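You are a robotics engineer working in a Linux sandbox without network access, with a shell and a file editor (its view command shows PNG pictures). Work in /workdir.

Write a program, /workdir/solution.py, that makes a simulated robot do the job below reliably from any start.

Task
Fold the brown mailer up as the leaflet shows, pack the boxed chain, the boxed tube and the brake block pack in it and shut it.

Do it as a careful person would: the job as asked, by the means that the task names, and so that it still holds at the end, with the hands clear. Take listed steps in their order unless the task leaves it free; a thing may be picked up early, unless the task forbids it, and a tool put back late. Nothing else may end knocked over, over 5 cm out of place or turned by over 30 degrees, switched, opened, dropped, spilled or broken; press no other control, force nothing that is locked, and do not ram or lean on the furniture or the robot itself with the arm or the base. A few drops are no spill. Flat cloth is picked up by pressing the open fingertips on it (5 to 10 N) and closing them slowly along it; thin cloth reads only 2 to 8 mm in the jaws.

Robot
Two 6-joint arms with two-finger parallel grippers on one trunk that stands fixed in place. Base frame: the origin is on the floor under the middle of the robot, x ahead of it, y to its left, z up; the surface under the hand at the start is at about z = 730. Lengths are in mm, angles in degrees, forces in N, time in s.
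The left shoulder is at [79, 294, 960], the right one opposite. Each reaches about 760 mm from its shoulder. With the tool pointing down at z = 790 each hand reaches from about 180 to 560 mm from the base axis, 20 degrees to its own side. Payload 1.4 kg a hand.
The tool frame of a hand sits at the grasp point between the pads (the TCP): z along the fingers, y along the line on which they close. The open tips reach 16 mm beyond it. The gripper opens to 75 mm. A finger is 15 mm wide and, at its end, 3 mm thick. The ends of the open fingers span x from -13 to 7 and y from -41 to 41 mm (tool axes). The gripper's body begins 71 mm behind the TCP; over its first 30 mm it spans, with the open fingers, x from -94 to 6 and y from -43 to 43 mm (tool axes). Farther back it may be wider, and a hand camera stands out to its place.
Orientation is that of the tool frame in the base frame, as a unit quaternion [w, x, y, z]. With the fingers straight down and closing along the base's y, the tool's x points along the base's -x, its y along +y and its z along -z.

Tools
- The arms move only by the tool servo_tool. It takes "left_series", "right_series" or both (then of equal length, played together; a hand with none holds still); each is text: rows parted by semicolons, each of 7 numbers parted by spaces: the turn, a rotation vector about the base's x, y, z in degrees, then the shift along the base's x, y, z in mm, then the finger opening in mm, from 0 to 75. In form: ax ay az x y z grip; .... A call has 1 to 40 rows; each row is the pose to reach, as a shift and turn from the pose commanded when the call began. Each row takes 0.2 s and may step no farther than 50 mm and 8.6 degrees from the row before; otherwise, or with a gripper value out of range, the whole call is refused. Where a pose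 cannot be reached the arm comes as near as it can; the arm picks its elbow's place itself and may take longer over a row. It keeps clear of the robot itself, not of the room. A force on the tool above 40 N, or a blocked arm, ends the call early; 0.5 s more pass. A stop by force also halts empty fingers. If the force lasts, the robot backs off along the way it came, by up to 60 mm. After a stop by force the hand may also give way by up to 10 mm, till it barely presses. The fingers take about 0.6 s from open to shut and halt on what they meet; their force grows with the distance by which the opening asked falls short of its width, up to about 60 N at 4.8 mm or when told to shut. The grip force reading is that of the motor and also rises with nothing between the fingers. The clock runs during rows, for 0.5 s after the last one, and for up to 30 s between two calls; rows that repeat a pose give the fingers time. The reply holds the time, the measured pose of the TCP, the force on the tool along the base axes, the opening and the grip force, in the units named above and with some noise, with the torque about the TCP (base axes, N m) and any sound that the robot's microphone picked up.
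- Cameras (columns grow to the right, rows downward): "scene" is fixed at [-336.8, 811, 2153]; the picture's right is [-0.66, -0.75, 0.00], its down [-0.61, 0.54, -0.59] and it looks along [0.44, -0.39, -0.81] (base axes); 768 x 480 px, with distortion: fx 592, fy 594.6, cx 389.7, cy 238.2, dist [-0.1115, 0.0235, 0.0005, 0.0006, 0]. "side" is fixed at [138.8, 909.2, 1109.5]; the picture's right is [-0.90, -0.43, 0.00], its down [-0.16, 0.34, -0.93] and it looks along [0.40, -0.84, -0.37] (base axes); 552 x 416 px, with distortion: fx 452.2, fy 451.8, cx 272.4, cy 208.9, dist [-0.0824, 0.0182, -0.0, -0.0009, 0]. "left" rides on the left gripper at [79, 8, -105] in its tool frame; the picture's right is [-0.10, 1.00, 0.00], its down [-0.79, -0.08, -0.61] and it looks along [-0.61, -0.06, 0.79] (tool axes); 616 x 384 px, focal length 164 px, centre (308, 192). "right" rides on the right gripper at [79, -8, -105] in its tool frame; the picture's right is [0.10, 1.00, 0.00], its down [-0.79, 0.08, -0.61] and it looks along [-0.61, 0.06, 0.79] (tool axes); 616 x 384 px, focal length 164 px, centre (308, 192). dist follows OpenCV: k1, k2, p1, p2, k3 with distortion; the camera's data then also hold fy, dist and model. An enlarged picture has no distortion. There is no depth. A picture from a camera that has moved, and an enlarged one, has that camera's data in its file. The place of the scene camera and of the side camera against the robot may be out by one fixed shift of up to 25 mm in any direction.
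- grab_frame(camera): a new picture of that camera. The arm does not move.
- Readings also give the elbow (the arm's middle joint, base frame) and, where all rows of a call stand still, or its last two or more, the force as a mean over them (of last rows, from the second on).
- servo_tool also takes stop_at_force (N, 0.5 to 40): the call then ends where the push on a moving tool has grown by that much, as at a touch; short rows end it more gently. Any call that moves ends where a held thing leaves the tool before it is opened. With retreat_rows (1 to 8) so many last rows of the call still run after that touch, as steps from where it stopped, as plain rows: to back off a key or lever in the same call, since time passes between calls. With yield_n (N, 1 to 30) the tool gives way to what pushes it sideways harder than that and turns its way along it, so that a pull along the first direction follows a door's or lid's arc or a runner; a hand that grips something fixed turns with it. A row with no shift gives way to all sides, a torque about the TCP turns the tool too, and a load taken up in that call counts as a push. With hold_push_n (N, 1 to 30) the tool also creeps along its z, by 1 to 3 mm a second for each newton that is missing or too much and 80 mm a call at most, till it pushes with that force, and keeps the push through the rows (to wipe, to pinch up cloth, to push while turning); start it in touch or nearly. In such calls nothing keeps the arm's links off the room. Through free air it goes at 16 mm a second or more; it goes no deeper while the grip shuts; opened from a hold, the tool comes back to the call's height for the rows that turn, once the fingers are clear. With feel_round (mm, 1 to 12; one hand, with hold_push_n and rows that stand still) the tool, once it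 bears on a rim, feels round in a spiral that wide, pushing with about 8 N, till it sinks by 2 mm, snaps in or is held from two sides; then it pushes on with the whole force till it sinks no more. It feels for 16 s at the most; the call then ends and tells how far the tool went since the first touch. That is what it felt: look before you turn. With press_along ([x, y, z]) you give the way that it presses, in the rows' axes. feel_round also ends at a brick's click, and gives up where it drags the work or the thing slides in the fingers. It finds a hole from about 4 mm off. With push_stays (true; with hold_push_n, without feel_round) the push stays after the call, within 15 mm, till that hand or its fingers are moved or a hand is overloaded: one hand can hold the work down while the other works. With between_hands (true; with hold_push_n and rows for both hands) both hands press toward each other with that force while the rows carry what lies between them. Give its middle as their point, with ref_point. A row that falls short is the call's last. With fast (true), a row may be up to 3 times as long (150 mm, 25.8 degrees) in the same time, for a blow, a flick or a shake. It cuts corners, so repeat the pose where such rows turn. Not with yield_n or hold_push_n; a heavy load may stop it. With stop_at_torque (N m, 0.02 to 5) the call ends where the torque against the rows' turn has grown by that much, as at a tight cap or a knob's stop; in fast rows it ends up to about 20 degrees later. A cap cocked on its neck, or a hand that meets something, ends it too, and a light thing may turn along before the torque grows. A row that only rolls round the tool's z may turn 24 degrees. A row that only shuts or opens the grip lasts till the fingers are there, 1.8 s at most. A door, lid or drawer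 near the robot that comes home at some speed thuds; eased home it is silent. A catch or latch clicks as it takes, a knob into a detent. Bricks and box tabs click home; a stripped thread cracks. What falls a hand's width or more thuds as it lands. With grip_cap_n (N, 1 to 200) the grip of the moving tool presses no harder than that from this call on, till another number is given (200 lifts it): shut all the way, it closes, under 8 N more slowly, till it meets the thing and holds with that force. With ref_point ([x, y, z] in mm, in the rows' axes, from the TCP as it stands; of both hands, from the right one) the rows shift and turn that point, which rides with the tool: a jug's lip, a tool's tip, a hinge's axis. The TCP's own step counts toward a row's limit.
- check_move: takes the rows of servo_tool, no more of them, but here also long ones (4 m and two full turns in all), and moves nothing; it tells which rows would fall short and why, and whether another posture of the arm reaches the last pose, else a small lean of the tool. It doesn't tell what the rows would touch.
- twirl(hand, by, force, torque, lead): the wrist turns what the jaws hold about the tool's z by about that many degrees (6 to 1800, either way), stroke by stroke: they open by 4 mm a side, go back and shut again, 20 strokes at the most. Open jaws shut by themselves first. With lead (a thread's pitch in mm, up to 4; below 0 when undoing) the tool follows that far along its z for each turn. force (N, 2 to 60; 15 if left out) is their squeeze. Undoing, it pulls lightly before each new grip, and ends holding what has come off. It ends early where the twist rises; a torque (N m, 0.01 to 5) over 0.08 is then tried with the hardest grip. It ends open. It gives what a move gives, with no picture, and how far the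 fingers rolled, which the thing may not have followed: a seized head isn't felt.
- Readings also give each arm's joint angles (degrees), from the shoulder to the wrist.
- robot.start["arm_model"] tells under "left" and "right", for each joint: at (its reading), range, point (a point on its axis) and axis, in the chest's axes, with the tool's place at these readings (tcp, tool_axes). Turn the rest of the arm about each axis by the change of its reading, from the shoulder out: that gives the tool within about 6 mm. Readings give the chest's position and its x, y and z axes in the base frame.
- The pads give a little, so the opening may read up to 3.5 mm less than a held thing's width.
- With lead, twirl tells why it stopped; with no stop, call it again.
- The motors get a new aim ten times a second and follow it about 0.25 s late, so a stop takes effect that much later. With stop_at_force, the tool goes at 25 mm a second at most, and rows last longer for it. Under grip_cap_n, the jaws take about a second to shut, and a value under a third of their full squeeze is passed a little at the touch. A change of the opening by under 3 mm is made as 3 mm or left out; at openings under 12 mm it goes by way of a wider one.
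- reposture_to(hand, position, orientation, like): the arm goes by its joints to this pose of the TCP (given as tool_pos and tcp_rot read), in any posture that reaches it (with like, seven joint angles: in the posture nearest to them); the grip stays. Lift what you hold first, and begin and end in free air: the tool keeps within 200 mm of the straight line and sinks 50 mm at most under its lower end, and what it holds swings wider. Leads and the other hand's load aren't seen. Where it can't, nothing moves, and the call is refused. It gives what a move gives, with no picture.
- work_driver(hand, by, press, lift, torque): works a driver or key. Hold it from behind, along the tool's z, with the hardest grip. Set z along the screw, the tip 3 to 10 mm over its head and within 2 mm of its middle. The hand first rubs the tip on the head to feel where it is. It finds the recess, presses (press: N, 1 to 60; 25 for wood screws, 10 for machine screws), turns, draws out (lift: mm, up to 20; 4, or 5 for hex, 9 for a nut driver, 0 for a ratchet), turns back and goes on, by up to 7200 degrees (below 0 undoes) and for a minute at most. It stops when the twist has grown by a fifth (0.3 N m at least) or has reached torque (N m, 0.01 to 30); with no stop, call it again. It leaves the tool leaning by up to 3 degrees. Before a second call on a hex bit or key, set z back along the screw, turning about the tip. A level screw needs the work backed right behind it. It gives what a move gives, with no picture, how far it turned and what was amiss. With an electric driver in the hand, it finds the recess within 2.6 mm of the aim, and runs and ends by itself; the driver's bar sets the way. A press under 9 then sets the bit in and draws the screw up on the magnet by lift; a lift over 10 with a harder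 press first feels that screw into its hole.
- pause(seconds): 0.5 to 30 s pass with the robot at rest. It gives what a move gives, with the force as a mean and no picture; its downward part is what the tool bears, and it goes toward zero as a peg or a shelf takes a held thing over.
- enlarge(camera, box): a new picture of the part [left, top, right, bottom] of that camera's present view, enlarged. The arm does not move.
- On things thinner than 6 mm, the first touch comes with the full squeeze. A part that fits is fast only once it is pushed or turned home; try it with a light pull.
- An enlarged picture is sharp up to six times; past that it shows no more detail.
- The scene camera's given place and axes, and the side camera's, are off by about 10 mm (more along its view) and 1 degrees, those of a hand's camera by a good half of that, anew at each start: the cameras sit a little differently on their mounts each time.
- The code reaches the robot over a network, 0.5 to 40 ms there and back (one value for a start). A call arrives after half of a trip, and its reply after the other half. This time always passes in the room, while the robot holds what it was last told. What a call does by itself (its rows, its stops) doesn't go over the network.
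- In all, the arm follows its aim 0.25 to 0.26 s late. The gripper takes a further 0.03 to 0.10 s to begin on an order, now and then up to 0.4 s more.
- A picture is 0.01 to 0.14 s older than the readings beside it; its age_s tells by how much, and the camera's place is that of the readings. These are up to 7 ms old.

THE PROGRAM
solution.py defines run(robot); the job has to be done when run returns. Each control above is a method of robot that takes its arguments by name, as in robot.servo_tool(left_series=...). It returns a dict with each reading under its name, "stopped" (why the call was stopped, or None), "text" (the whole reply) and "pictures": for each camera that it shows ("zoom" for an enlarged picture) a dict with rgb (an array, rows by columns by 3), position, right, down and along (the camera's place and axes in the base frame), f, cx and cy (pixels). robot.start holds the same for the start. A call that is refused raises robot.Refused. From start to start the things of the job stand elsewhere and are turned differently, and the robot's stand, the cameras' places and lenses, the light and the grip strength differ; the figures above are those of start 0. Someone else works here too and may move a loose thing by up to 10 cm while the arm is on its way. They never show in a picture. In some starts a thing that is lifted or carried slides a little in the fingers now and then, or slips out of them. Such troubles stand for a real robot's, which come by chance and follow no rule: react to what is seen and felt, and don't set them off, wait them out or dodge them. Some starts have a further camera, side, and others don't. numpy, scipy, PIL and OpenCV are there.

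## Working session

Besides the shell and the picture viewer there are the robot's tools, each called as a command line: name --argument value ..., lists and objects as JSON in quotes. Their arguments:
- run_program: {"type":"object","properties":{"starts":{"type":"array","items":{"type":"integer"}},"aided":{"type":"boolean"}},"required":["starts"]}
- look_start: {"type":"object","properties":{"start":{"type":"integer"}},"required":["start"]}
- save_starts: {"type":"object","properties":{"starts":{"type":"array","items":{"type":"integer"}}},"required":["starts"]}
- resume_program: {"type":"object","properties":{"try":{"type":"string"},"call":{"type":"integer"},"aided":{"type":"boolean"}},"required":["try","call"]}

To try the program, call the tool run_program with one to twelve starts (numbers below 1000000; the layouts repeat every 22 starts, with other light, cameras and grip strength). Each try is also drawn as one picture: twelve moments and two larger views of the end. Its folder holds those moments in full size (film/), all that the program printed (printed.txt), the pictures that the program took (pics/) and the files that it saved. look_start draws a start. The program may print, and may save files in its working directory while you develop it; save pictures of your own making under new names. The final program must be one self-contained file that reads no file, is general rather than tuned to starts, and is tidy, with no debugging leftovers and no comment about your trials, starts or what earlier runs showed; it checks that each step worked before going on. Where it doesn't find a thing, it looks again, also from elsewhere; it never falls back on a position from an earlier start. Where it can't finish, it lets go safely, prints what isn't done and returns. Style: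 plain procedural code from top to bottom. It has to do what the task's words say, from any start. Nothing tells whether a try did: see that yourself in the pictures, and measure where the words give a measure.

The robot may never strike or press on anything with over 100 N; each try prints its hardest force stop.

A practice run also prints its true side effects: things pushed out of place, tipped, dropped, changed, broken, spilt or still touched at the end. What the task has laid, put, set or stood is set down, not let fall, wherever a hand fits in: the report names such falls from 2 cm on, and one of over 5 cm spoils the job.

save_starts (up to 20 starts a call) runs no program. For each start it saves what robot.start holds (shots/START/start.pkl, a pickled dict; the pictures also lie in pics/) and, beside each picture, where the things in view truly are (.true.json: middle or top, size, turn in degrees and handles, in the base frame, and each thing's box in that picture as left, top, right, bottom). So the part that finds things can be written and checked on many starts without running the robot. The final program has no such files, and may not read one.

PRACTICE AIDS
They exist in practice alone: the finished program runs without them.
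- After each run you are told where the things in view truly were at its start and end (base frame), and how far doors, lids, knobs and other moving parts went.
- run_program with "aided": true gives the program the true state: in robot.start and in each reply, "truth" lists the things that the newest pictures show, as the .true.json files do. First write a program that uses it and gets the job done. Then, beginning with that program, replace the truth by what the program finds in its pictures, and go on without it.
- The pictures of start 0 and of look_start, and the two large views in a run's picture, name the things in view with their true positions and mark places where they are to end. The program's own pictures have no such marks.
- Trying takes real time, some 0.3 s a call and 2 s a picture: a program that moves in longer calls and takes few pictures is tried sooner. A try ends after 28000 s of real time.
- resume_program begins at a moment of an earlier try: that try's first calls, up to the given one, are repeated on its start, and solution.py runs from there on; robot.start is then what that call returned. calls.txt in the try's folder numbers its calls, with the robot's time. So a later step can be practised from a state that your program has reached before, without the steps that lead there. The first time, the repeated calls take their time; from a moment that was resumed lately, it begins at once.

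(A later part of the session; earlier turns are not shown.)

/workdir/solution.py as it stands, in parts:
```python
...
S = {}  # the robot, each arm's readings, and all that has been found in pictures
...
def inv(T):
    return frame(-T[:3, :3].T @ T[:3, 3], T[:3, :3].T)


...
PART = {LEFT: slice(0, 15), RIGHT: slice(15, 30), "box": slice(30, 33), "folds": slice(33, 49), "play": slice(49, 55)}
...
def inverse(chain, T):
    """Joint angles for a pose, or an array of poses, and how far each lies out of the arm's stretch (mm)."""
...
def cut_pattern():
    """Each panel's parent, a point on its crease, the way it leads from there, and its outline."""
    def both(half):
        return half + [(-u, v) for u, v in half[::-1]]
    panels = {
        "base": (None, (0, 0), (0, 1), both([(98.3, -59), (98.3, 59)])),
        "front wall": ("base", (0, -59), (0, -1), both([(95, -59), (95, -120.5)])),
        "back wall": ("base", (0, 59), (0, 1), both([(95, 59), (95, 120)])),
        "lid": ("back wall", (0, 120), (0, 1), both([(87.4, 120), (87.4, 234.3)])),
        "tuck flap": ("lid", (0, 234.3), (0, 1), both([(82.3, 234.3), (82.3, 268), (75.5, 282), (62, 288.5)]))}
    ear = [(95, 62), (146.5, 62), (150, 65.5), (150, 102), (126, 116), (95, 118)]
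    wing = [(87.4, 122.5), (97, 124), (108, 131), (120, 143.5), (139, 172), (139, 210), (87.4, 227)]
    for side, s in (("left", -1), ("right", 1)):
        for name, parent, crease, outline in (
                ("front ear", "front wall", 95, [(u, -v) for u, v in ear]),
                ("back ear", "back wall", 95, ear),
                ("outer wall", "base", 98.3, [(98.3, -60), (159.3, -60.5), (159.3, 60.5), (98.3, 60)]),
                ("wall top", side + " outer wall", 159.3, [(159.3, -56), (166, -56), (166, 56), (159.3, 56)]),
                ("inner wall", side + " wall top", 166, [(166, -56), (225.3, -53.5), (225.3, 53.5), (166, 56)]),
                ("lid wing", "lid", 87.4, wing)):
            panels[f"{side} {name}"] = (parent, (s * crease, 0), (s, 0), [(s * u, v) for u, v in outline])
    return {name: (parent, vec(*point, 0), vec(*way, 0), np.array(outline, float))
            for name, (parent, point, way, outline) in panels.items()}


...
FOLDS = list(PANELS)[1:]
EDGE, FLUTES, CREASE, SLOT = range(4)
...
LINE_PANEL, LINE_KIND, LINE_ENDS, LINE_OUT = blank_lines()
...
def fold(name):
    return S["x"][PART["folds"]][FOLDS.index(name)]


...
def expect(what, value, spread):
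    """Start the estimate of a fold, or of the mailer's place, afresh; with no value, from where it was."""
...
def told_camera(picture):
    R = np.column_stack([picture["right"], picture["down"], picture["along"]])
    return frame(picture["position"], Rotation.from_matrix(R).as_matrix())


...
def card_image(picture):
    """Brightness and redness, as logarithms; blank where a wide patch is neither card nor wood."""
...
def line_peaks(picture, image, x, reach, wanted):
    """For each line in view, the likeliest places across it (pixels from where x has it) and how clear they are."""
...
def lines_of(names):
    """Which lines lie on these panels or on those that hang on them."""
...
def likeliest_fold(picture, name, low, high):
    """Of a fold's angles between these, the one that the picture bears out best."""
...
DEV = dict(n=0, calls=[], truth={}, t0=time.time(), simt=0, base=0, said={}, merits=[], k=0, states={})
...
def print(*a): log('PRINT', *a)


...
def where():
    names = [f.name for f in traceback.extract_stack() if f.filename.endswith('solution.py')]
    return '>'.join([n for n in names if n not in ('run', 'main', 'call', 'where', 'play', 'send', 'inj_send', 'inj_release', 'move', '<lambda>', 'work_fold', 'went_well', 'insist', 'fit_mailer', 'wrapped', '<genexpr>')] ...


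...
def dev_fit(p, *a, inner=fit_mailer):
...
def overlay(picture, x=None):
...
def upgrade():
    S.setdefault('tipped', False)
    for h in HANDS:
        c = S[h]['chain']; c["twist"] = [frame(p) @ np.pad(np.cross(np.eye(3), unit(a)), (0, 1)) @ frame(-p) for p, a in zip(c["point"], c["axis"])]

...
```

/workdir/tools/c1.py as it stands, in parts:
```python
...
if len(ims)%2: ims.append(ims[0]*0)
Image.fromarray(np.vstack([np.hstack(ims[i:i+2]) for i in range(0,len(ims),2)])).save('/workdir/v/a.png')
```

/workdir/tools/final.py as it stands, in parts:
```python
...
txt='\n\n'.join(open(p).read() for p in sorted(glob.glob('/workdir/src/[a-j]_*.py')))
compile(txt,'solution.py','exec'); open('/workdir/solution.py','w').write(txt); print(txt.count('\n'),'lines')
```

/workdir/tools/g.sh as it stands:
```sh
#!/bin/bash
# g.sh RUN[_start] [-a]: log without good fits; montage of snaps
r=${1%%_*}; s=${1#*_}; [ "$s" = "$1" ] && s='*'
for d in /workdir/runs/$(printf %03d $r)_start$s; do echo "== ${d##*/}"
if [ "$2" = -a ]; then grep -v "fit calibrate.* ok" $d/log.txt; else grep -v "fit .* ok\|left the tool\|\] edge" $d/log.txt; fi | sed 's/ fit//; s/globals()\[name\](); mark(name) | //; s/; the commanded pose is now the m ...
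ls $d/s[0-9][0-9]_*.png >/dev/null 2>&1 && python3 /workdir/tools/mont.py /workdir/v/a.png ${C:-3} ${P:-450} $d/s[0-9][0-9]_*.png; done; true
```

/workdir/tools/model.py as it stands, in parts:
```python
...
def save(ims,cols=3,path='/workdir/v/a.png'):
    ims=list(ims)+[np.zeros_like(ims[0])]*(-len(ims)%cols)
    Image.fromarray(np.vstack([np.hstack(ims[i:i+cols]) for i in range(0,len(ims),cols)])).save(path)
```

```bash
cd /workdir && W=170 tools/g.sh 125_169 -a | sed -n '/MARK crease_sides/,$p' | head -30;  W=170 tools/g.sh 125_173 -a | sed -n '/MARK crease_sides/,$p'; cat src/b_arm.py
```

```text
[239 542s] MARK crease_sides real 823 M333,316,-88 BW=-0 FW=76 LBE=92 LFE=88 LOW=30 RBE=93 RFE=89 ROW=30 RWT=1
[251 563s] look l ok 120/142:0.34 err9,-14,-2
[254 571s] look r ok 118/148:0.32 err9,-14,-3 !RIW8/1
[256 573s] look r ok 111/136:0.33 err9,-14,-3 !RIW9/1
[259 581s] look l ok 121/145:0.27 err9,-13,-2
[259 581s] MARK to_work_place real 881 M422,149,-57 BW=0 FW=76 LBE=92 LFE=88 LOW=30 RBE=93 RFE=89 ROW=30 RWT=1
[266 598s] glance r ok 98/119:0.33 err9,-13,-2 BW=70
[276 611s] glance l ok 91/115:0.30 err7,-11,-1 BW=86 !RIW8/1
[287 627s] glance r ok 80/109:0.25 err8,-11,-2 FW=88 BW=90
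[287 627s] MARK stand_walls real 973 M423,148,-61 BW=90 FW=88 LBE=91 LFE=91 LOW=30 RFE=89
[291 643s] STOPPED wrap_side>keep stopped in row 21 (right hand): the held thing left the tool
[291 643s] NOTE heard click, click
[304 656s] glance l ok 84/109:0.28 err8,-13,-2 RBE=90 ROW=90 RWT=81 RIW=98
[308 672s] STOPPED wrap_side>keep stopped in row 21 (left hand): the held thing left the tool
[310 674s] NOTE heard click, click
[320 688s] look l ok 87/106:0.33 err9,-14,-2 LBE=90 LOW=90 LWT=81 LIW=98
[320 688s] MARK join_walls real 1098 M424,148,-61 FW=89 LFE=90 LIW=99 LWT=80 RFE=90 RIW=97 RWT=82
[332 705s] look l ok 89/107:0.33 err9,-11,-2
[335 712s] spot chain at367,-263,739 err-8,-11,0,-2
[335 712s] spot tube at408,-193,739 err-6,-13,0,-2
[335 712s] spot pack at328,-328,739 err-10,-9,0,-1
[337 716s] spot chain at365,-263,739 err-10,-11,0,-2
[345 728s] arrive r ok 76/93:0.32 err10,-11,-2
[352 738s] look r ok 88/104:0.35 err8,-8,-2
[352 738s] spot chain in-1,7 err11,-7,0,-2 true-1,4
[354 741s] spot tube at407,-193,739 err-7,-13,0,-2
[362 753s] arrive r ok 74/91:0.32 err10,-11,-2
[369 762s] look r ok 81/99:0.32 err8,-9,-2
[369 762s] spot chain in-1,7 err11,-8,0,-2 true-1,4
[369 762s] spot tube in56,6 err11,-8,0,-1 true55,2
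[222 485s] MARK crease_sides real 749 M357,296,-86 BW=-0 FW=79 LBE=93 LFE=88 LOW=31 LWT=1 RBE=91 RFE=92 ROW=31 RWT=1
[234 505s] look l ok 119/149:0.32 err-8,11,2
[237 514s] look r ok 120/146:0.34 err-8,12,1 LLW=-11 RLW=1
[239 516s] look r ok 117/141:0.34 err-8,12,1
[242 524s] look l ok 126/155:0.33 err-8,12,2
[242 524s] MARK to_work_place real 800 M408,111,-70 BW=-0 FW=79 LBE=93 LFE=88 LOW=31 LWT=1 RBE=91 RFE=92 ROW=31 RWT=1
[249 542s] glance r ok 91/117:0.29 err-7,11,1 BW=73 !LLW-11/1
[259 554s] glance l ok 92/115:0.31 err-8,13,2 BW=86 !LLW-11/1
[270 570s] glance r ok 83/112:0.25 err-8,11,1 FW=89 BW=88 LID=-1 !LLW-10/1
[270 570s] MARK stand_walls real 894 M414,112,-72 BW=88 FW=88 LBE=91 LFE=91 LOW=31 LWT=1 RFE=92
[280 595s] NOTE heard click, click
[291 606s] glance l ok 85/112:0.27 err-9,12,1 LID=1 RBE=90 ROW=90 RWT=81 RIW=99 !LLW-10/1
[295 622s] STOPPED wrap_side>keep stopped in row 21 (left hand): the held thing left the tool
[297 624s] NOTE heard click, click
[307 637s] look l ok 89/114:0.29 err-8,10,2 LID=-1 LFE=90 LBE=90 LOW=90 LWT=81 LIW=98 !LLW-10/1
[307 637s] MARK join_walls real 1046 M414,112,-73 FW=89 LFE=90 LIW=98 LWT=81 RFE=90 RIW=98 RWT=81
[310 644s] spot chain at322,-189,739 err-2,8,0,1
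[310 644s] spot tube at516,-573,739 SIDE err272,-391,6,42
[310 644s] spot pack at397,-201,739 err-2,11,0,2
[312 648s] spot chain at322,-186,739 err-2,11,0,1
[320 660s] arrive r ok 75/97:0.28 err-8,13,2 LIW=96
[327 670s] look r ok 86/103:0.34 err-7,12,2 !LLW-10/1
[327 670s] spot chain in-4,2 err-7,12,0,1 true-4,2
[329 676s] spot tube FAILED
[331 678s] spot tube FAILED
[333 681s] spot tube at517,-576,739 SIDE err273,-395,6,42
[335 684s] spot tube FAILED
[337 686s] spot tube FAILED
[339 688s] spot tube at517,-575,739 SIDE err273,-394,6,41
[341 691s] spot tube FAILED
[343 693s] spot tube FAILED
[345 696s] spot tube FAILED
[347 698s] spot tube FAILED
[349 701s] spot tube at240,-177,739 err-4,4,0,1
[351 704s] spot tube at241,-173,739 err-3,8,0,1
[359 716s] arrive r ok 70/87:0.30 err-7,11,2
[366 725s] look r ok 77/95:0.31 err-8,13,2 !LLW-10/1
[366 725s] spot chain in-4,3 err-8,14,0,1 true-4,2
[366 725s] spot tube in55,6 err-2,15,0,2 true55,1
[368 729s] spot pack at399,-201,739 err0,11,0,1
[375 740s] STOPPED arrive>keep stopped in row 1 (right hand): the held thing left the tool
[375 740s] PRINT setback: stopped in row 1 (right hand): the held thing left the tool
[376 745s] STOPPED back_off>keep stopped in row 18 (right hand): the force on the tool changed by as much as was asked; the commanded pose now lies on the row's line, as 
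[381 752s] look r ok 80/98:0.32 err-8,12,2 !LLW-10/1
[381 752s] spot chain in-4,3 err-7,13,0,1 true-4,2
[381 752s] spot tube in56,7 err-1,14,0,1 true55,1
[381 752s] spot pack at431,-67,730 err-3,12,0,-1
[383 756s] spot pack at431,-66,730 err-3,13,0,1
[391 768s] arrive r ok 47/58:0.28 err-7,13,2 !LLW-10/1
[398 778s] look r ok 76/96:0.29 err-7,11,2 !LLW-10/1
[398 778s] spot chain in-3,2 err-6,11,0,1 true-3,2
[398 778s] spot tube in56,6 err0,12,0,1 true55,1
[398 778s] spot pack in-57,6 err-7,11,0,1 true-57,4
[399 783s] MARK pack real 1200 M414,112,-73 BW=89 FW=89 LBE=90 LFE=90 LIW=98 LOW=90 LWT=81
[399 783s] real time 1200
# ---------------------------------------------------------------- the arms
# Every pose is that of the point between the fingertips. S["x"] holds all that is estimated from pictures:
# each arm's errors (6 joints, 6 of the camera's mount, 3 of its foot), the mailer's place, its folds,
# and the play of the arm at the newest picture.
PART = {LEFT: slice(0, 15), RIGHT: slice(15, 30), "box": slice(30, 33), "folds": slice(33, 49), "play": slice(49, 55)}
STIFFNESS = np.array([300.0, 300.0, 300.0, 12.0, 11.0, 10.0])
SQUARE = np.array([0.0, 0.0, 90.0, 90.0, 90.0, 0.0])
BULGES = np.array([(x, s * y, z, 1.0) for s in (-1, 1) for x, y, z in (  # of the camera, the wrist and the gripper
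    (105, 30, -133), (-43, 35, -200), (-3, 64, -70), (-82, 64, -70), (6, 43, -117), (-94, 43, -117))])
WRIST_LAG = np.array([0.0, 0.0, 0.0, 0.13, 0.13, 0.13])


def arm_chain(model, chest):
    keep = [0, 1, 3, 4, 5, 6]
    chain = {key: np.array(model[key], float)[keep] for key in ("at", "range", "point", "axis")}
    chain["point"] = chain["point"] + chest
    R = Rotation.from_matrix(np.array(model["tool_axes"], float).T).as_matrix()
    chain["tip"] = frame(np.array(model["tcp"]) + chest, R) @ frame(TIP)
    chain["twist"] = [frame(p) @ np.pad(np.cross(np.eye(3), unit(a)), (0, 1)) @ frame(-p)
                      for p, a in zip(chain["point"], chain["axis"])]
    tip, points, directions = forward(chain, SQUARE)
    chain["knots"] = [*points[:4], vec(*points[5, :2], points[4, 2])]
    chain["wrist"] = apply(inv(tip), chain["knots"][4])
    chain["sense"] = np.sign(directions.sum(1))
    return chain


def forward(chain, q):
    """The fingertips' pose at joint angles q, or an array of them, with each joint's point and axis."""
    T, points, directions = np.eye(4), [], []
    angles = np.moveaxis(np.radians(q - chain["at"]), -1, 0)[..., None, None]
    for K, point, axis, a in zip(chain["twist"], chain["point"], chain["axis"], angles):
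        T = T @ (np.eye(4) + np.sin(a) * K + (1 - np.cos(a)) * (K @ K))
        points.append(T[..., :3, :3] @ point + T[..., :3, 3])
        directions.append(T[..., :3, :3] @ axis)
    return T @ chain["tip"], np.array(points), np.array(directions)


def inverse(chain, T):
    """Joint angles for a pose, or an array of poses, and how far each lies out of the arm's stretch (mm)."""
    foot, shoulder, elbow, knuckle, wrist = chain["knots"]
    upper, lower = np.linalg.norm(elbow - shoulder), np.linalg.norm(knuckle - elbow)
    x, z = T[..., :3, 0], T[..., :3, 2]
    centre = T[..., :3, 3] + T[..., :3, :3] @ chain["wrist"] - foot
    swing = np.arctan2(centre[..., 1], centre[..., 0])

    def split(v):
        """A vector's part in the arm's plane, as a complex number, and its part across."""
        flat = (v[..., 0] + 1j * v[..., 1]) * np.exp(-1j * swing)
        return flat.real + 1j * v[..., 2], flat.imag

    (z_in, z_across), (x_in, x_across) = split(z), split(x)
    way = np.exp(1j * np.angle(z_in))
    span = split(centre)[0] - complex(*(shoulder - foot)[::2]) - (knuckle - wrist)[2] * way
    length = np.clip(np.abs(span), 30, upper + lower - 0.01)
    first = np.angle(span) + np.arccos((upper ** 2 + length ** 2 - lower ** 2) / (2 * upper * length))
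    second = np.angle((span - upper * np.exp(1j * first)) / complex(*(knuckle - elbow)[::2]))
    x_in = x_in / way
    roll = np.arctan2(x_in.real * z_across - x_across * np.abs(z_in), -x_in.imag)
    turns = [swing, np.pi / 2 - first, first - np.pi / 2 - second, second - np.angle(1j * way),
             np.arcsin(z_across.clip(-1, 1)), roll]
    return SQUARE + chain["sense"] * np.degrees(np.stack(turns, -1)), np.abs(np.abs(span) - length)


def real(hand, q, x=None):
    """Where the fingertips truly are when the motors read q."""
    error = (S["x"] if x is None else x)[PART[hand]]
    return frame(error[12:]) @ forward(S[hand]["chain"], q + error[:6])[0]


def off_stand(T):
    """How far the hand keeps from the robot's own stand in a pose, or an array of poses."""
    x, y, z, _ = np.moveaxis(np.asarray(T) @ BULGES.T, -2, 0)
    return np.minimum(np.maximum(x - 167, z - 868), np.maximum(np.hypot(x - 60, abs(y) - 300) - 75, z - 1030)).min(-1)


def motors(hand, T):
    """Motor angles for true poses, and the room left to the joints' ends and the stand (below 0: out of reach)."""
    chain, error = S[hand]["chain"], S["x"][PART[hand]]
    q, short = inverse(chain, frame(-error[12:]) @ np.asarray(T))
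    q = q - error[:6]
    low, high = chain["range"].T.copy()
    low[2], high[2] = 32, 162
    gap = np.minimum(off_stand(forward(chain, q)[0]), off_stand(T) + 12)
    return q, np.minimum(np.minimum(q - low, high - q).min(-1) - short, gap)


def kept_off_stand(hand, T):
    """A pose shifted away from the stand if it is too near, truly or by the motors' readings."""
    gap = min(off_stand(forward(S[hand]["chain"], motors(hand, T)[0])[0]), off_stand(T) + 12)
    return frame(np.clip(4 - gap, 0, 30) * vec(1, 0, 1)) @ T


def pushing(hand, T, force, at=(0, 0, 0)):
    """The pose to aim at so that the soft joints leave the hand at T, exerting this force at a point of it."""
    q, _ = motors(hand, T)
    tip, points, directions = forward(S[hand]["chain"], q + S["x"][PART[hand]][:6])
    torque = np.cross(directions, apply(tip, at) - points) @ force / 1000
    return real(hand, q + np.degrees(torque / STIFFNESS))


def note(reply):
    """Keep the newest readings; tells why the call ended early, if it did."""
    why = reply.get("stopped") or next((reply[key] for key in reply if "out of reach" in key), None)
    for hand in HANDS:
        if hand + "_tool_pos" in reply:
            w, x, y, z = reply[hand + "_tcp_rot"]
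            told = frame(reply[hand + "_tool_pos"], Rotation.from_quat([x, y, z, w]).as_matrix()) @ frame(TIP)
            arm = S[hand]
            arm["joints"] = inverse(arm["chain"], told)[0]
            arm["force"] = np.array(reply[hand + "_force"], float)
            arm["squeeze"] = reply[hand + "_grasp_force"]
            arm["width"] = reply[hand + "_width"]
            if why:
                arm["sent"] = arm["joints"]
    S["clicks"] += str(reply.get("heard")).count("click")
    return why


def pose(hand):
    return real(hand, S[hand]["joints"])


def aim(hand):
    return real(hand, S[hand]["sent"])


def begin(robot):
    arm = [2.5] * 6 + [5.0] * 3 + [0.5] * 3 + [5.0, 5.0, 3.0]
    S.clear()
    S.update(robot=robot, clicks=0, tipped=False, x=np.zeros(55), doubt=np.diag(np.r_[arm, arm, np.zeros(25)] ** 2))
    for hand in HANDS:
        S[hand] = {"chain": arm_chain(robot.start["arm_model"][hand], np.array(robot.start["chest position"]))}
    note(robot.start)
    for hand in HANDS:
        S[hand].update(sent=S[hand]["joints"], grip=S[hand]["width"], seen=False, holding=False, load=())


def send(hand, joints, grips, options):
    """Send an arm through these joint angles and openings in one call; tells why that ended early, if it did."""
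    arm = S[hand]
    start = forward(arm["chain"], arm["sent"])[0] @ frame(-TIP)
    path, lines = [arm["sent"], *joints], [np.zeros(7)]
    for i, grip in enumerate(grips):
        lead = WRIST_LAG * (path[i + 2] - path[i]) / 0.4 if i + 2 < len(path) else 0
        tcp = forward(arm["chain"], path[i + 1] + lead)[0] @ frame(-TIP)
        lines.append([*rotvec(tcp[:3, :3] @ start[:3, :3].T), *(tcp[:3, 3] - start[:3, 3]), np.clip(grip, 0, 75)])
    series = {hand + "_series": ";".join(" ".join(f"{n:.3f}" for n in line) for line in lines[1:])}
    if (np.linalg.norm(np.diff(lines, axis=0)[:, :6].reshape(-1, 2, 3), axis=2) > [8.4, 49]).any():
        series["fast"] = True
    try:
        reply, partner = S["robot"].servo_tool(**series, **options), aim(other(hand))
    except S["robot"].Refused as refusal:
        raise RuntimeError(str(refusal)) from refusal
    arm["sent"] = path[-1]
    why = note(reply)
    if why and S[other(hand)]["holding"] and not arm["holding"]:  # a stop takes the push off both hands
        move(other(hand), [partner], rest=1)
    return why


def play(hand, rows, jolts=2, **options):
    """Play rows of (pose, opening), going on after a jolt on the other hand or where pushed card leaves the fingers."""
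    poses, grips = zip(*rows)
    (joints, room), done = motors(hand, poses), 0
    if room.min() < min(motors(hand, aim(hand))[1], 0) - 2:
        raise RuntimeError(f"the {hand} hand does not reach {poses[room.argmin()][:3, 3].round()}")
    while done < len(rows):
        why = send(hand, joints[done:done + 40], grips[done:done + 40], options) or ""
        row = re.search(r"row (\d+)", why)
        done = min(done + (int(row[1]) if row else 40), len(rows))
        S[hand]["grip"] = np.clip(grips[done - 1], 0, 75)
        if jolts and f"({other(hand)} hand): the force" in why:
            gently_back = rows_through(hand, [poses[done - 1]], 40, grips[done - 1])
            return play(hand, gently_back + rows[done:], jolts - 1, **options)
        need(not why or "left the tool" in why and not S[hand]["holding"], why)


def rows_through(hand, poses, speed, grip):
    rows, A = [], aim(hand)
    for B in poses:
        way = np.linalg.norm(B[:3, 3] - A[:3, 3]) / (0.2 * speed)
        swing = np.linalg.norm(rotvec(B[:3, :3] @ A[:3, :3].T)) / np.clip(speed / 15, 2.0, 6.0)
        joints = np.abs(np.diff(motors(hand, [A, B])[0], axis=0)).max() / max(speed / 12, 4.0)
        n = max(1, int(np.ceil(max(way, swing, joints) - 1e-6)))
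        rows += [(between(A, B, (i + 1) / n), grip) for i in range(n)]
        A = B
    return rows


def move(hand, poses, speed=150, grip=None, rest=0, **options):
    """Go through the poses in straight lines, and stay for some rows."""
    grip = S[hand]["grip"] if grip is None else grip
    end = poses[-1] if poses else aim(hand)
    play(hand, rows_through(hand, poses, speed, grip) + [(end, grip)] * rest, **options)


def wait(seconds):
    note(S["robot"].pause(seconds=seconds))


def place(hand, poses, **options):
    """Move, and make up for what the joints' friction leaves of the way."""
    move(hand, poses, rest=3, **options)
    if S[hand]["force"][2] < 14:
        move(hand, [poses[-1] @ inv(pose(hand)) @ aim(hand)], rest=1)


def lift_off(hand, T, height):
    """Joint angles from a pose to a height above the table: straight up as far as that goes, then by the shoulder."""
    q, room = motors(hand, [frame(z * UP) @ T for z in np.linspace(0, max(TABLE + height - T[2, 3], 0), 8)])
    knots = list(q[:max(1, np.argmin(np.r_[room > 1, False]))])
    while real(hand, knots[-1])[2, 3] < TABLE + height - 1 and len(knots) < 40:
        knots.append(knots[-1] - [0, 2, 0, 0, 0, 0])
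    return knots


def travel(hand, T, height=100, grip=None, rest=0, tries=3):
    """Go to a pose by the joints, crossing at this height above the table or as much higher as the mailer needs."""
    grip = S[hand]["grip"] if grip is None else grip
    for height in np.arange(height, 300, 20):
        up, down = lift_off(hand, aim(hand), height), lift_off(hand, T, height)
        if clearance([real(hand, q) for q in np.linspace(up[-1], down[-1], 24)], grip, S[hand]["load"]) > 12:
            break
    knots = np.array(up + down[::-1])
    way = np.r_[0, np.cumsum(np.abs(np.diff(knots, axis=0) / [5, 5, 7, 9, 10, 14]).max(1))]
    steps = np.linspace(0, way[-1], int(way[-1]) + 3)[1:]
    path = np.column_stack([np.interp(steps, way, column) for column in knots.T])
    poses = [kept_off_stand(hand, real(hand, q)) for q in path[:-1]]
    grips = np.where(steps < way[len(up) - 1], max(grip, S[hand]["grip"]), grip)  # no closing till it is clear
    try:
        play(hand, list(zip(poses, grips)) + [(T, grip)] * (1 + rest))
    except RuntimeError as trouble:
        need(tries > 1 and "robot's body" in str(trouble), trouble)
        move(hand, [frame([25, 0, 20]) @ pose(hand)])
        travel(hand, T, min(height + 30, 280), grip, rest, tries - 1)


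def park(hand):
    s = -SIGN[hand]
    T = frame([290, s * 420, TABLE + 200], turn(UP, s * 25) @ DOWN)
    if np.linalg.norm((aim(hand) - T)[:3, 3]) > 40:
        travel(hand, T, 190)


def in_reach(hand, poses):
    """The poses up to the first that is out of reach."""
    return poses[:np.argmin(np.r_[motors(hand, poses)[1] > 3, False])]


def drawn_back(hand, T, back):
    """A pose drawn back along the fingers, as far as the arm allows."""
    poses = [T @ frame([0, 0, -k]) for k in np.linspace(0, back, 7)]
    return poses[np.argmin(np.r_[motors(hand, poses[1:])[1] > 0.5, False])]


def roomiest(hand, choices, poses, plenty=25):
    """The choice whose poses stay in reach the longest, and leave the joints the most room."""
    def room(path):
        return len(in_reach(hand, path)), min(motors(hand, in_reach(hand, path) or path)[1].min(), plenty)

    return max(choices, key=lambda choice: room(poses(choice)))


def holds(hand, load=()):
    """Note that a hand has taken hold of something, and at what height."""
    S[hand].update(holding=pose(hand)[2, 3], load=load)


def holds_nothing(hand):
    S[hand].update(holding=False, load=())


def back_off(hand):
    """Set down what the hand holds, let go of it and draw the hand back."""
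    lifted = S[hand]["holding"] and pose(hand)[2, 3] - S[hand]["holding"]
    holds_nothing(hand)
    if lifted > 12 and S[hand]["width"] > 1:
        with contextlib.suppress(RuntimeError):
            move(hand, [frame(-lifted * UP) @ pose(hand)], 25, stop_at_force=10)
    T, wider = pose(hand), min(S[hand]["width"] + 18, 75)
    for goal, grip in ((T, S[hand]["grip"]), (T, wider), (drawn_back(hand, T, 50), wider)):
        with contextlib.suppress(RuntimeError):
            move(hand, [goal], 60, grip, 1, grip_cap_n=200)


def went_well(hand, step):
    """Do a step; where it fails, let go and draw the hand back."""
    try:
        step()
    except RuntimeError as trouble:
        print(f"setback: {trouble}")
        back_off(hand)
        return False
    return True


def insist(step, recover=lambda: None, tries=3):
    """Do a step; where it fails, recover and try again."""
    for _ in range(tries - 1):
        try:
            return step()
        except RuntimeError as trouble:
            print(f"setback: {trouble}")
            recover()
    return step()
```

```bash
cd /workdir && cat runs/124_start169/pics/311_zoom.json; echo; cat > /tmp/t1.py <<'E'
import pickle, json, sys
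exec(open('/workdir/solution.py').read())
n, st0 = pickle.load(open('/workdir/runs/125_start169/mark_to_work_place.pkl','rb'))
S.update(st0); upgrade()
fit0 = dev_fit.__kwdefaults__['inner']
lk = pickle.load(open('/workdir/runs/125_start169/look0266.pkl','rb'))
def load(k):
    p = dict(lk['p']); j = json.load(open(f'/workdir/runs/124_start169/pics/{k}_zoom.json'))
    for key in ('position','right','down','along'): p[key]=j[key]
    p['rgb']=np.array(Image.open(f'/workdir/runs/124_start169/pics/{k}_zoom.png').convert('RGB'))
    p['joints']=inverse(S[R]['chain'], told_camera(p)@inv(p['mount']))[0]
    return p
def scores(picture, name, angs):
    image, x, wanted = card_image(picture), S["x"].copy(), lines_of([name]); out=[]
    for angle in angs:
        x[PART["folds"].start + FOLDS.index(name)] = angle
        found = line_peaks(picture, image, x, 8, wanted)
        if found is None: out.append('-'); continue
        use, _, places, clear, noise = found
        matched = (clear * np.exp(-0.5 * (places / (noise[:, None] + 1)) ** 2)).max(1)
        out.append(f"{angle}:{np.where(LINE_KIND[use] == FLUTES, 2 * matched - 1, matched - 0.3).sum():.1f}/{len(use)}")
    return ' '.join(out)
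import builtins
ims=[]
for k in (None,311,363,414):
    S['x'],S['doubt']=lk['x'].copy(),lk['doubt'].copy()
    p = load(k) if k else dict(lk['p'], rgb=cv2.imdecode(lk['p']['rgb'],1))
    ok=fit0(p,True,36,10); builtins.print(k, ok, DEV['merits'], S['x'][30:33], 'BW',fold('back wall'),'lid',fold('lid')); DEV['merits'].clear()
    ims.append(overlay(p))
    expect('lid',-1,4)
    builtins.print(scores(p,'back wall',range(16,95,2)))
    a=likeliest_fold(p,'back wall',16,94); builtins.print(a); expect('back wall',a,2); ims.append(overlay(p))
Image.fromarray(np.vstack([np.hstack(ims[i:i+2]) for i in (0,2,4)])).save('/workdir/v/a.png')
E
cd /tmp && python3 t1.py
```

```text
{"position": [362.6, -6.4, 905.4], "right": [-0.5998, 0.7979, -0.0608], "down": [0.229, 0.2438, 0.9424], "along": [0.7668, 0.5512, -0.329], "f": 239.8, "cx": 308.0, "cy": 281.4, "age_s": 0.047}
None True ['98/119:0.33'] [427.3 132.  -61.1] BW 69.96480241900589 lid 1.0924257904418277
16:-1.2/53 18:-1.6/53 20:-1.6/53 22:-1.3/53 24:-1.4/53 26:3.0/53 28:3.8/51 30:3.0/52 32:3.6/53 34:2.7/54 36:2.7/55 38:2.5/57 40:3.0/55 42:3.9/54 44:4.8/52 46:4.3/51 48:6.3/49 50:5.9/47 52:6.7/46 54:8.2/44 56:6.7/41 58:7.2/41 60:7.5/39 62:9.1/39 64:9.7/39 66:10.8/41 68:13.3/41 70:20.3/41 72:20.4/41 74:15.0/39 76:14.1/41 78:11.6/42 80:10.2/42 82:7.6/40 84:8.3/39 86:8.4/37 88:7.3/37 90:8.4/37 92:3.0/31 94:1.5/29
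72.0
311 True ['94/115:0.33'] [430.1 133.9 -59.9] BW 69.15760695011073 lid -1.525554574480202
16:-1.1/55 18:-1.8/57 20:-0.9/57 22:-2.5/57 24:-1.2/57 26:3.4/56 28:4.0/55 30:3.9/53 32:4.5/54 34:3.6/54 36:5.6/56 38:3.9/56 40:3.0/56 42:2.9/55 44:2.9/54 46:4.5/53 48:5.8/52 50:7.0/48 52:6.0/48 54:9.4/47 56:7.9/44 58:7.7/43 60:10.1/43 62:10.3/41 64:10.9/43 66:13.5/42 68:21.6/42 70:20.5/42 72:14.5/40 74:12.4/39 76:9.5/43 78:9.5/42 80:6.3/39 82:5.9/38 84:5.9/38 86:5.3/38 88:5.6/37 90:5.4/37 92:2.2/31 94:1.3/30
68.0
363 True ['98/119:0.33'] [432.9 136.9 -60.6] BW 68.53748233824223 lid 0.4592137599924383
16:-1.7/52 18:-2.1/54 20:-3.1/56 22:-2.2/54 24:-0.9/54 26:1.8/55 28:2.6/54 30:1.5/53 32:3.7/52 34:4.5/53 36:4.5/53 38:5.7/55 40:5.2/55 42:6.1/54 44:6.7/54 46:6.0/52 48:7.2/48 50:9.8/48 52:9.5/45 54:9.4/44 56:9.2/44 58:9.9/43 60:10.6/41 62:10.1/41 64:10.8/40 66:13.1/40 68:18.8/40 70:21.2/42 72:15.2/41 74:13.5/40 76:11.9/40 78:9.1/42 80:7.2/41 82:5.6/42 84:5.3/42 86:6.2/39 88:6.5/37 90:6.3/35 92:2.8/29 94:3.7/29
70.0
414 True ['101/125:0.32'] [434.5 138.2 -63.8] BW 68.4254211907107 lid 0.4059401556488104
16:-0.5/53 18:-0.2/55 20:-0.1/56 22:0.1/55 24:0.9/55 26:4.6/54 28:5.0/54 30:3.7/52 32:4.5/51 34:5.2/53 36:5.1/52 38:5.9/54 40:4.9/54 42:4.3/54 44:7.4/53 46:8.6/53 48:8.8/48 50:9.4/48 52:10.1/44 54:11.1/46 56:10.7/44 58:11.4/42 60:11.3/41 62:11.1/39 64:11.3/40 66:13.4/40 68:21.3/41 70:22.0/42 72:14.0/40 74:13.1/39 76:12.2/39 78:9.4/40 80:7.8/41 82:6.8/41 84:8.1/38 86:7.7/38 88:7.5/36 90:7.4/36 92:5.6/31 94:5.9/29
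70.0
```

View /workdir/v/a.png

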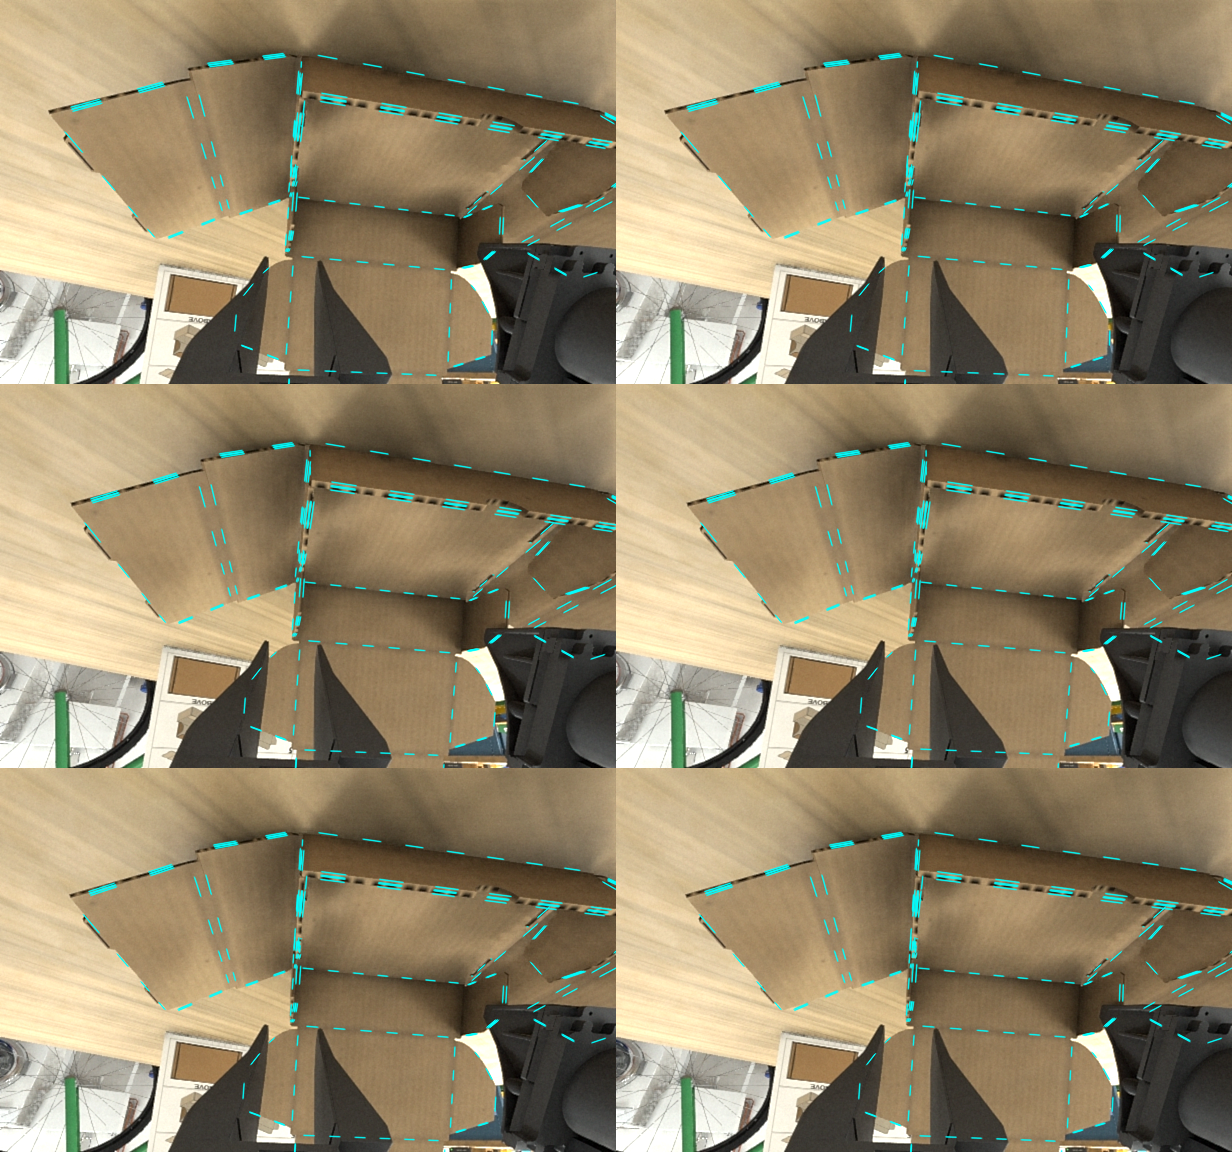

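```bash
cd /workdir && cat > /tmp/t2.py <<'E'
import pickle, json, sys, builtins
exec(open('/workdir/solution.py').read())
n, st0 = pickle.load(open('/workdir/runs/125_start169/mark_to_work_place.pkl','rb'))
S.update(st0); upgrade()
fit0 = dev_fit.__kwdefaults__['inner']
lk = pickle.load(open('/workdir/runs/125_start169/look0276.pkl','rb'))
def load(k):
    p = dict(lk['p']); j = json.load(open(f'/workdir/runs/124_start169/pics/{k}_zoom.json'))
    for key in ('position','right','down','along'): p[key]=j[key]
    p['rgb']=np.array(Image.open(f'/workdir/runs/124_start169/pics/{k}_zoom.png').convert('RGB'))
    p['joints']=inverse(S[L]['chain'], told_camera(p)@inv(p['mount']))[0]
    return p
ims=[]
for k in (None,322,373):
    S['x'],S['doubt']=lk['x'].copy(),lk['doubt'].copy()
    p = load(k) if k else dict(lk['p'], rgb=cv2.imdecode(lk['p']['rgb'],1))
    ims.append(p['rgb'])
    ok=fit0(p,True,36,10); builtins.print(k, ok, DEV['merits'], S['x'][30:33], 'BW',fold('back wall'),'lid',fold('lid')); DEV['merits'].clear()
    ims.append(overlay(p))
    a=likeliest_fold(p,'back wall',16,94); builtins.print(a)
Image.fromarray(np.vstack([np.hstack(ims[i:i+2]) for i in (0,2,4)])).save('/workdir/v/a.png')
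E
cd /tmp && python3 t2.py; cd /workdir; sed -n '/^\[259/,/^\[287/p' runs/125_start169/trace.txt | cut -c1-170; grep -n "def shut_on_card" -A12 src/*.py;  grep -n "def take(" -A14 src/*.py; grep -n "def release(" -A10 src/*.py; ls runs/124_start169/film
```

```text
None True ['91/115:0.30'] [431.4 136.8 -62.5] BW 86.40721621614142 lid 1.2261390736683664
86.0
322 True ['86/106:0.32'] [431.4 135.1 -60.2] BW 83.56233956605185 lid 1.8135608901899407
84.0
373 True ['61/101:0.12', '63/108:0.10'] [431.4 136.2 -61.1] BW 81.01307726135208 lid 5.3998381872285615
86.0
[259 581s] fit look l ok 121/145:0.27 err9,-13,-2
[259 581s] MARK to_work_place real 881 M422,149,-57 BW=0 FW=76 LBE=92 LFE=88 LOW=30 RBE=93 RFE=89 ROW=30 RWT=1
[260 585s] take>travel l @-98,106,70 z-1,-14 F-5,-9,0 w23.7 g0
[261 586s] take>place l @-97,96,33 z0,-14 F5,10,-3 w23.7 g0
[262 587s] take>place l @-96,98,35 z0,-14 F0,0,-3 w23.7 g0
[263 588s] take>shut_on_card l @-96,97,36 z0,-14 F6,11,0 w2.0 g52 M421,148,-57 BW=-0 LBE=90
[264 594s] stand_walls>hold_walls l @-93,39,53 z0,57 F-3,-1,7 w2.0 g52 M418,144,-59 BW=70 LBE=91
[265 598s] glance>travel r @93,-9,108 z-1,31 F1,-6,0 w30.3 g0 M418,145,-59
[266 598s] fit glance r ok 98/119:0.33 err9,-13,-2 BW=70
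[267 600s] take_other_ear>place r @92,28,50 z-1,30 F1,-8,1 w30.3 g0
[268 601s] take_other_ear>place r @95,31,49 z0,30 F0,1,3 w30.3 g0
[269 602s] take_other_ear>shut_on_card r @95,31,48 z0,30 F-3,5,3 w2.0 g52 RBE=90
[270 603s] hold_walls>release l @-96,41,53 z-1,58 F4,2,-5 w2.1 g52
[271 604s] hold_walls>release l @-98,39,52 z-1,57 F2,1,-1 w24.1 g0
[272 605s] hold_walls>release l @-91,30,60 z0,58 F2,2,-4 w24.1 g0
[273 606s] stand_walls>hold_walls l @-94,-15,102 z0,25 F-4,-2,0 w24.1 g0
[274 610s] stand_walls>hold_walls r @95,17,36 z0,47 F0,-2,7 w2.0 g52 M424,148,-61 RBE=88
[275 611s] clamp_ears>glance l @-95,-18,102 z0,25 F-1,-2,1 w28.1 g0
[276 611s] fit glance l ok 91/115:0.30 err7,-11,-1 BW=86 !RIW8/1
[277 614s] clamp_ears>place l @-96,-1,22 z0,44 F-1,0,3 w28.1 g0
[278 614s] clamp_ears>place l @-95,2,21 z0,44 F-3,-2,3 w28.1 g0
[279 617s] hold_walls>clamp_ears l @-93,3,22 z0,44 F-3,-2,4 w2.7 g13 LFE=91
[280 620s] hold_walls>clamp_ears l @-95,6,7 z0,44 F0,-2,13 w2.9 g10 LBE=90 LFE=90
[281 621s] hold_walls>clamp_ears l @-95,6,7 z0,44 F-4,-5,15 w2.2 g52 M423,148,-61
[282 622s] hold_walls>release r @97,14,36 z-1,47 F1,-2,4 w2.0 g52 LFE=91
[283 623s] hold_walls>release r @98,13,36 z-1,46 F-2,3,0 w20.0 g0 LBE=91
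[284 624s] hold_walls>release r @97,-27,77 z-2,47 F-2,5,-1 w20.0 g0 M424,148,-61
[285 625s] stand_walls>hold_walls l @-95,5,7 z0,44 F1,2,11 w2.2 g52 M423,148,-61
[286 627s] hold_walls>glance r @81,-29,128 z0,28 F1,-3,0 w40.0 g0 BW=90 FW=88
[287 627s] fit glance r ok 80/109:0.25 err8,-11,-2 FW=88 BW=90
src/f_crease.py:48:def shut_on_card(hand):
src/f_crease.py-49-    move(hand, [], grip=0, grip_cap_n=200, rest=1)
src/f_crease.py-50-    need(1 < S[hand]["width"] < 12, "the fingers missed the card")
src/f_crease.py-51-    holds(hand)
src/f_crease.py-52-
src/f_crease.py-53-
src/f_crease.py-54-def take(hand, T, opening=30, back=45):
src/f_crease.py-55-    travel(hand, drawn_back(hand, T, back), 110, opening)
src/f_crease.py-56-    place(hand, [T])
src/f_crease.py-57-    shut_on_card(hand)
src/f_crease.py-58-
src/f_crease.py-59-
src/f_crease.py-60-def release(hand, opening=30, back=45):
src/f_crease.py:54:def take(hand, T, opening=30, back=45):
src/f_crease.py-55-    travel(hand, drawn_back(hand, T, back), 110, opening)
src/f_crease.py-56-    place(hand, [T])
src/f_crease.py-57-    shut_on_card(hand)
src/f_crease.py-58-
src/f_crease.py-59-
src/f_crease.py-60-def release(hand, opening=30, back=45):
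src/f_crease.py-61-    """Take the push off, let go and draw the hand back."""
src/f_crease.py-62-    holds_nothing(hand)
src/f_crease.py-63-    insist(lambda: move(hand, [pose(hand)], rest=1))
src/f_crease.py-64-    insist(lambda: move(hand, [], grip=opening, grip_cap_n=200, rest=1))
src/f_crease.py-65-    clear = drawn_back(hand, aim(hand), back)
src/f_crease.py-66-    insist(lambda: move(hand, [clear]))
src/f_crease.py-67-
src/f_crease.py-68-
src/f_crease.py:60:def release(hand, opening=30, back=45):
src/f_crease.py-61-    """Take the push off, let go and draw the hand back."""
src/f_crease.py-62-    holds_nothing(hand)
src/f_crease.py-63-    insist(lambda: move(hand, [pose(hand)], rest=1))
src/f_crease.py-64-    insist(lambda: move(hand, [], grip=opening, grip_cap_n=200, rest=1))
src/f_crease.py-65-    clear = drawn_back(hand, aim(hand), back)
src/f_crease.py-66-    insist(lambda: move(hand, [clear]))
src/f_crease.py-67-
src/f_crease.py-68-
src/f_crease.py-69-def press_inner(T, flip, width, force):
src/f_crease.py-70-    return pushing(LEFT, T, -force * UP, [0, flip * width / 2, 0])
00_0s.png
01_23s.png
02_62s.png
03_86s.png
04_116s.png
05_179s.png
06_241s.png
07_350s.png
08_443s.png
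09_549s.png
10_760s.png
11_812s.png
```

View /workdir/v/a.png

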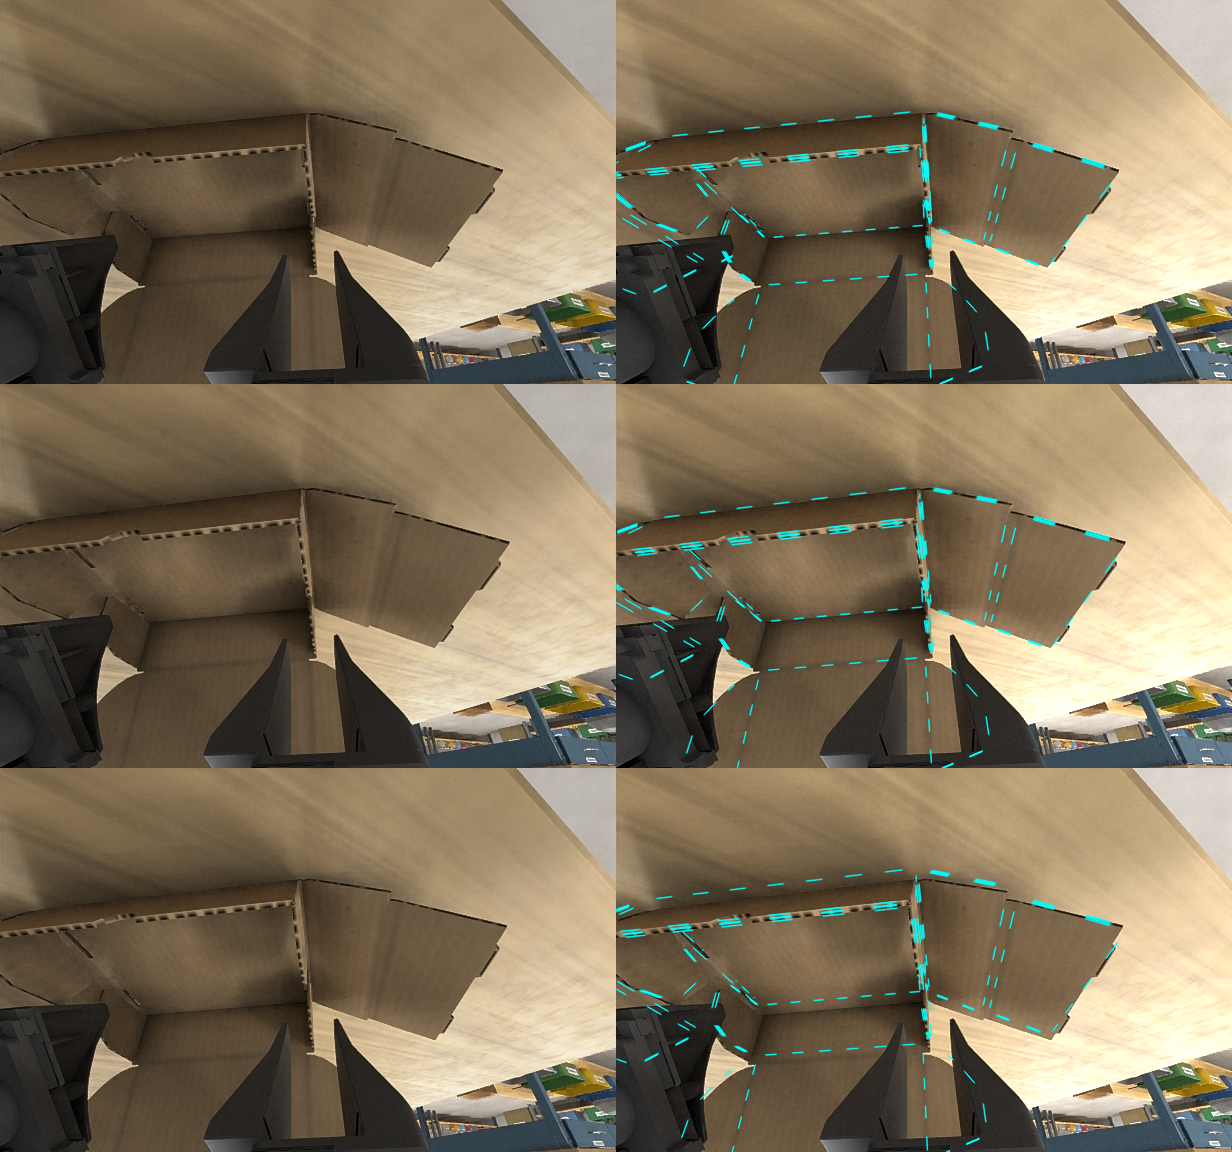

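```bash
cd /workdir && cat > solution.py <<'E'
import numpy as np
from PIL import Image
def run(robot):
    r = robot.start
    for k in r:
        if k.endswith(('pos','width','force')): print(k, r[k])
    T={}
    for cam in ('side','scene','left','right'):
        g = robot.grab_frame(camera=cam)
        for t in g.get('truth', []): T[t['name']]=t
        if cam in('side','scene'):
            p=g['pictures'][cam]; d=np.array([425,150,760])-p['position']; z=d@p['along']
            c=np.array([p['cx']+p['f']*(d@p['right'])/z,p['cy']+p['f']*(d@p['down'])/z]); h=90*p['f']/z; w=h*1.4
            Image.fromarray(robot.enlarge(camera=cam,box=[int(c[0]-w),int(c[1]-h),int(c[0]+w),int(c[1]+h)])['pictures']['zoom']['rgb']).save(f'z_{cam}.png')
    print({k.replace('brown mailer ',''):(round(t['now'],1),t['centre']) for k,t in T.items() if 'now' in t and abs(t['now'])>3}, T.get('brown mailer'))
E
cat src/c_blank.py | sed -n 1,60p
```

```text
# ---------------------------------------------------------------- the mailer's shape
# Flat coordinates: u along its length, v toward the lid, and the card's middle at height 0.
HALF_CARD = 1.5


def cut_pattern():
    """Each panel's parent, a point on its crease, the way it leads from there, and its outline."""
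    def both(half):
        return half + [(-u, v) for u, v in half[::-1]]
    panels = {
        "base": (None, (0, 0), (0, 1), both([(98.3, -59), (98.3, 59)])),
        "front wall": ("base", (0, -59), (0, -1), both([(95, -59), (95, -120.5)])),
        "back wall": ("base", (0, 59), (0, 1), both([(95, 59), (95, 120)])),
        "lid": ("back wall", (0, 120), (0, 1), both([(87.4, 120), (87.4, 234.3)])),
        "tuck flap": ("lid", (0, 234.3), (0, 1), both([(82.3, 234.3), (82.3, 268), (75.5, 282), (62, 288.5)]))}
    ear = [(95, 62), (146.5, 62), (150, 65.5), (150, 102), (126, 116), (95, 118)]
    wing = [(87.4, 122.5), (97, 124), (108, 131), (120, 143.5), (139, 172), (139, 210), (87.4, 227)]
    for side, s in (("left", -1), ("right", 1)):
        for name, parent, crease, outline in (
                ("front ear", "front wall", 95, [(u, -v) for u, v in ear]),
                ("back ear", "back wall", 95, ear),
                ("outer wall", "base", 98.3, [(98.3, -60), (159.3, -60.5), (159.3, 60.5), (98.3, 60)]),
                ("wall top", side + " outer wall", 159.3, [(159.3, -56), (166, -56), (166, 56), (159.3, 56)]),
                ("inner wall", side + " wall top", 166, [(166, -56), (225.3, -53.5), (225.3, 53.5), (166, 56)]),
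                ("lid wing", "lid", 87.4, wing)):
            panels[f"{side} {name}"] = (parent, (s * crease, 0), (s, 0), [(s * u, v) for u, v in outline])
    return {name: (parent, vec(*point, 0), vec(*way, 0), np.array(outline, float))
            for name, (parent, point, way, outline) in panels.items()}


PANELS = cut_pattern()
FOLDS = list(PANELS)[1:]
EDGE, FLUTES, CREASE, SLOT = range(4)


def blank_lines():
    """Short pieces of every cut edge, row of flutes, crease and slot: panel, kind, both ends and the way outward."""
    lines = []

    def add(panel, kind, a, b, out, heights=(HALF_CARD, -HALF_CARD)):
        count = max(1, round(np.linalg.norm(b - a) / 28))
        for i in range(count):
            for z in heights:
                ends = [vec(*(a + (b - a) * (i + s) / count), z) for s in (0.08, 0.92)]
                lines.append((panel, kind, ends, vec(*out[:2], 0)))

    for i, (name, (_, _, way, outline)) in enumerate(PANELS.items()):
        for a, b in zip(outline, np.roll(outline, -1, 0)):
            creases = [other for other, (above, p, w, _) in PANELS.items() if above and name in (other, above)
                       and abs((a - p[:2]) @ w[:2]) + abs((b - p[:2]) @ w[:2]) < 0.1]
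            out = unit([b[1] - a[1], a[0] - b[0]])
            if name in creases:
                add(i, CREASE, a, b, way)
            elif not creases and np.linalg.norm(b - a) > 14:
                out *= np.sign(out @ (a - outline.mean(0)))
                add(i, EDGE, a, b, out)
                add(i, FLUTES, a, b, out, (0.2, -0.2) if abs(out[1]) > 0.75 else ())
    for u in (-92, 92):
        for v in (-31, 31):
            add(0, SLOT, vec(u, v - 11), vec(u, v + 11), vec(1, 0), [HALF_CARD])
```

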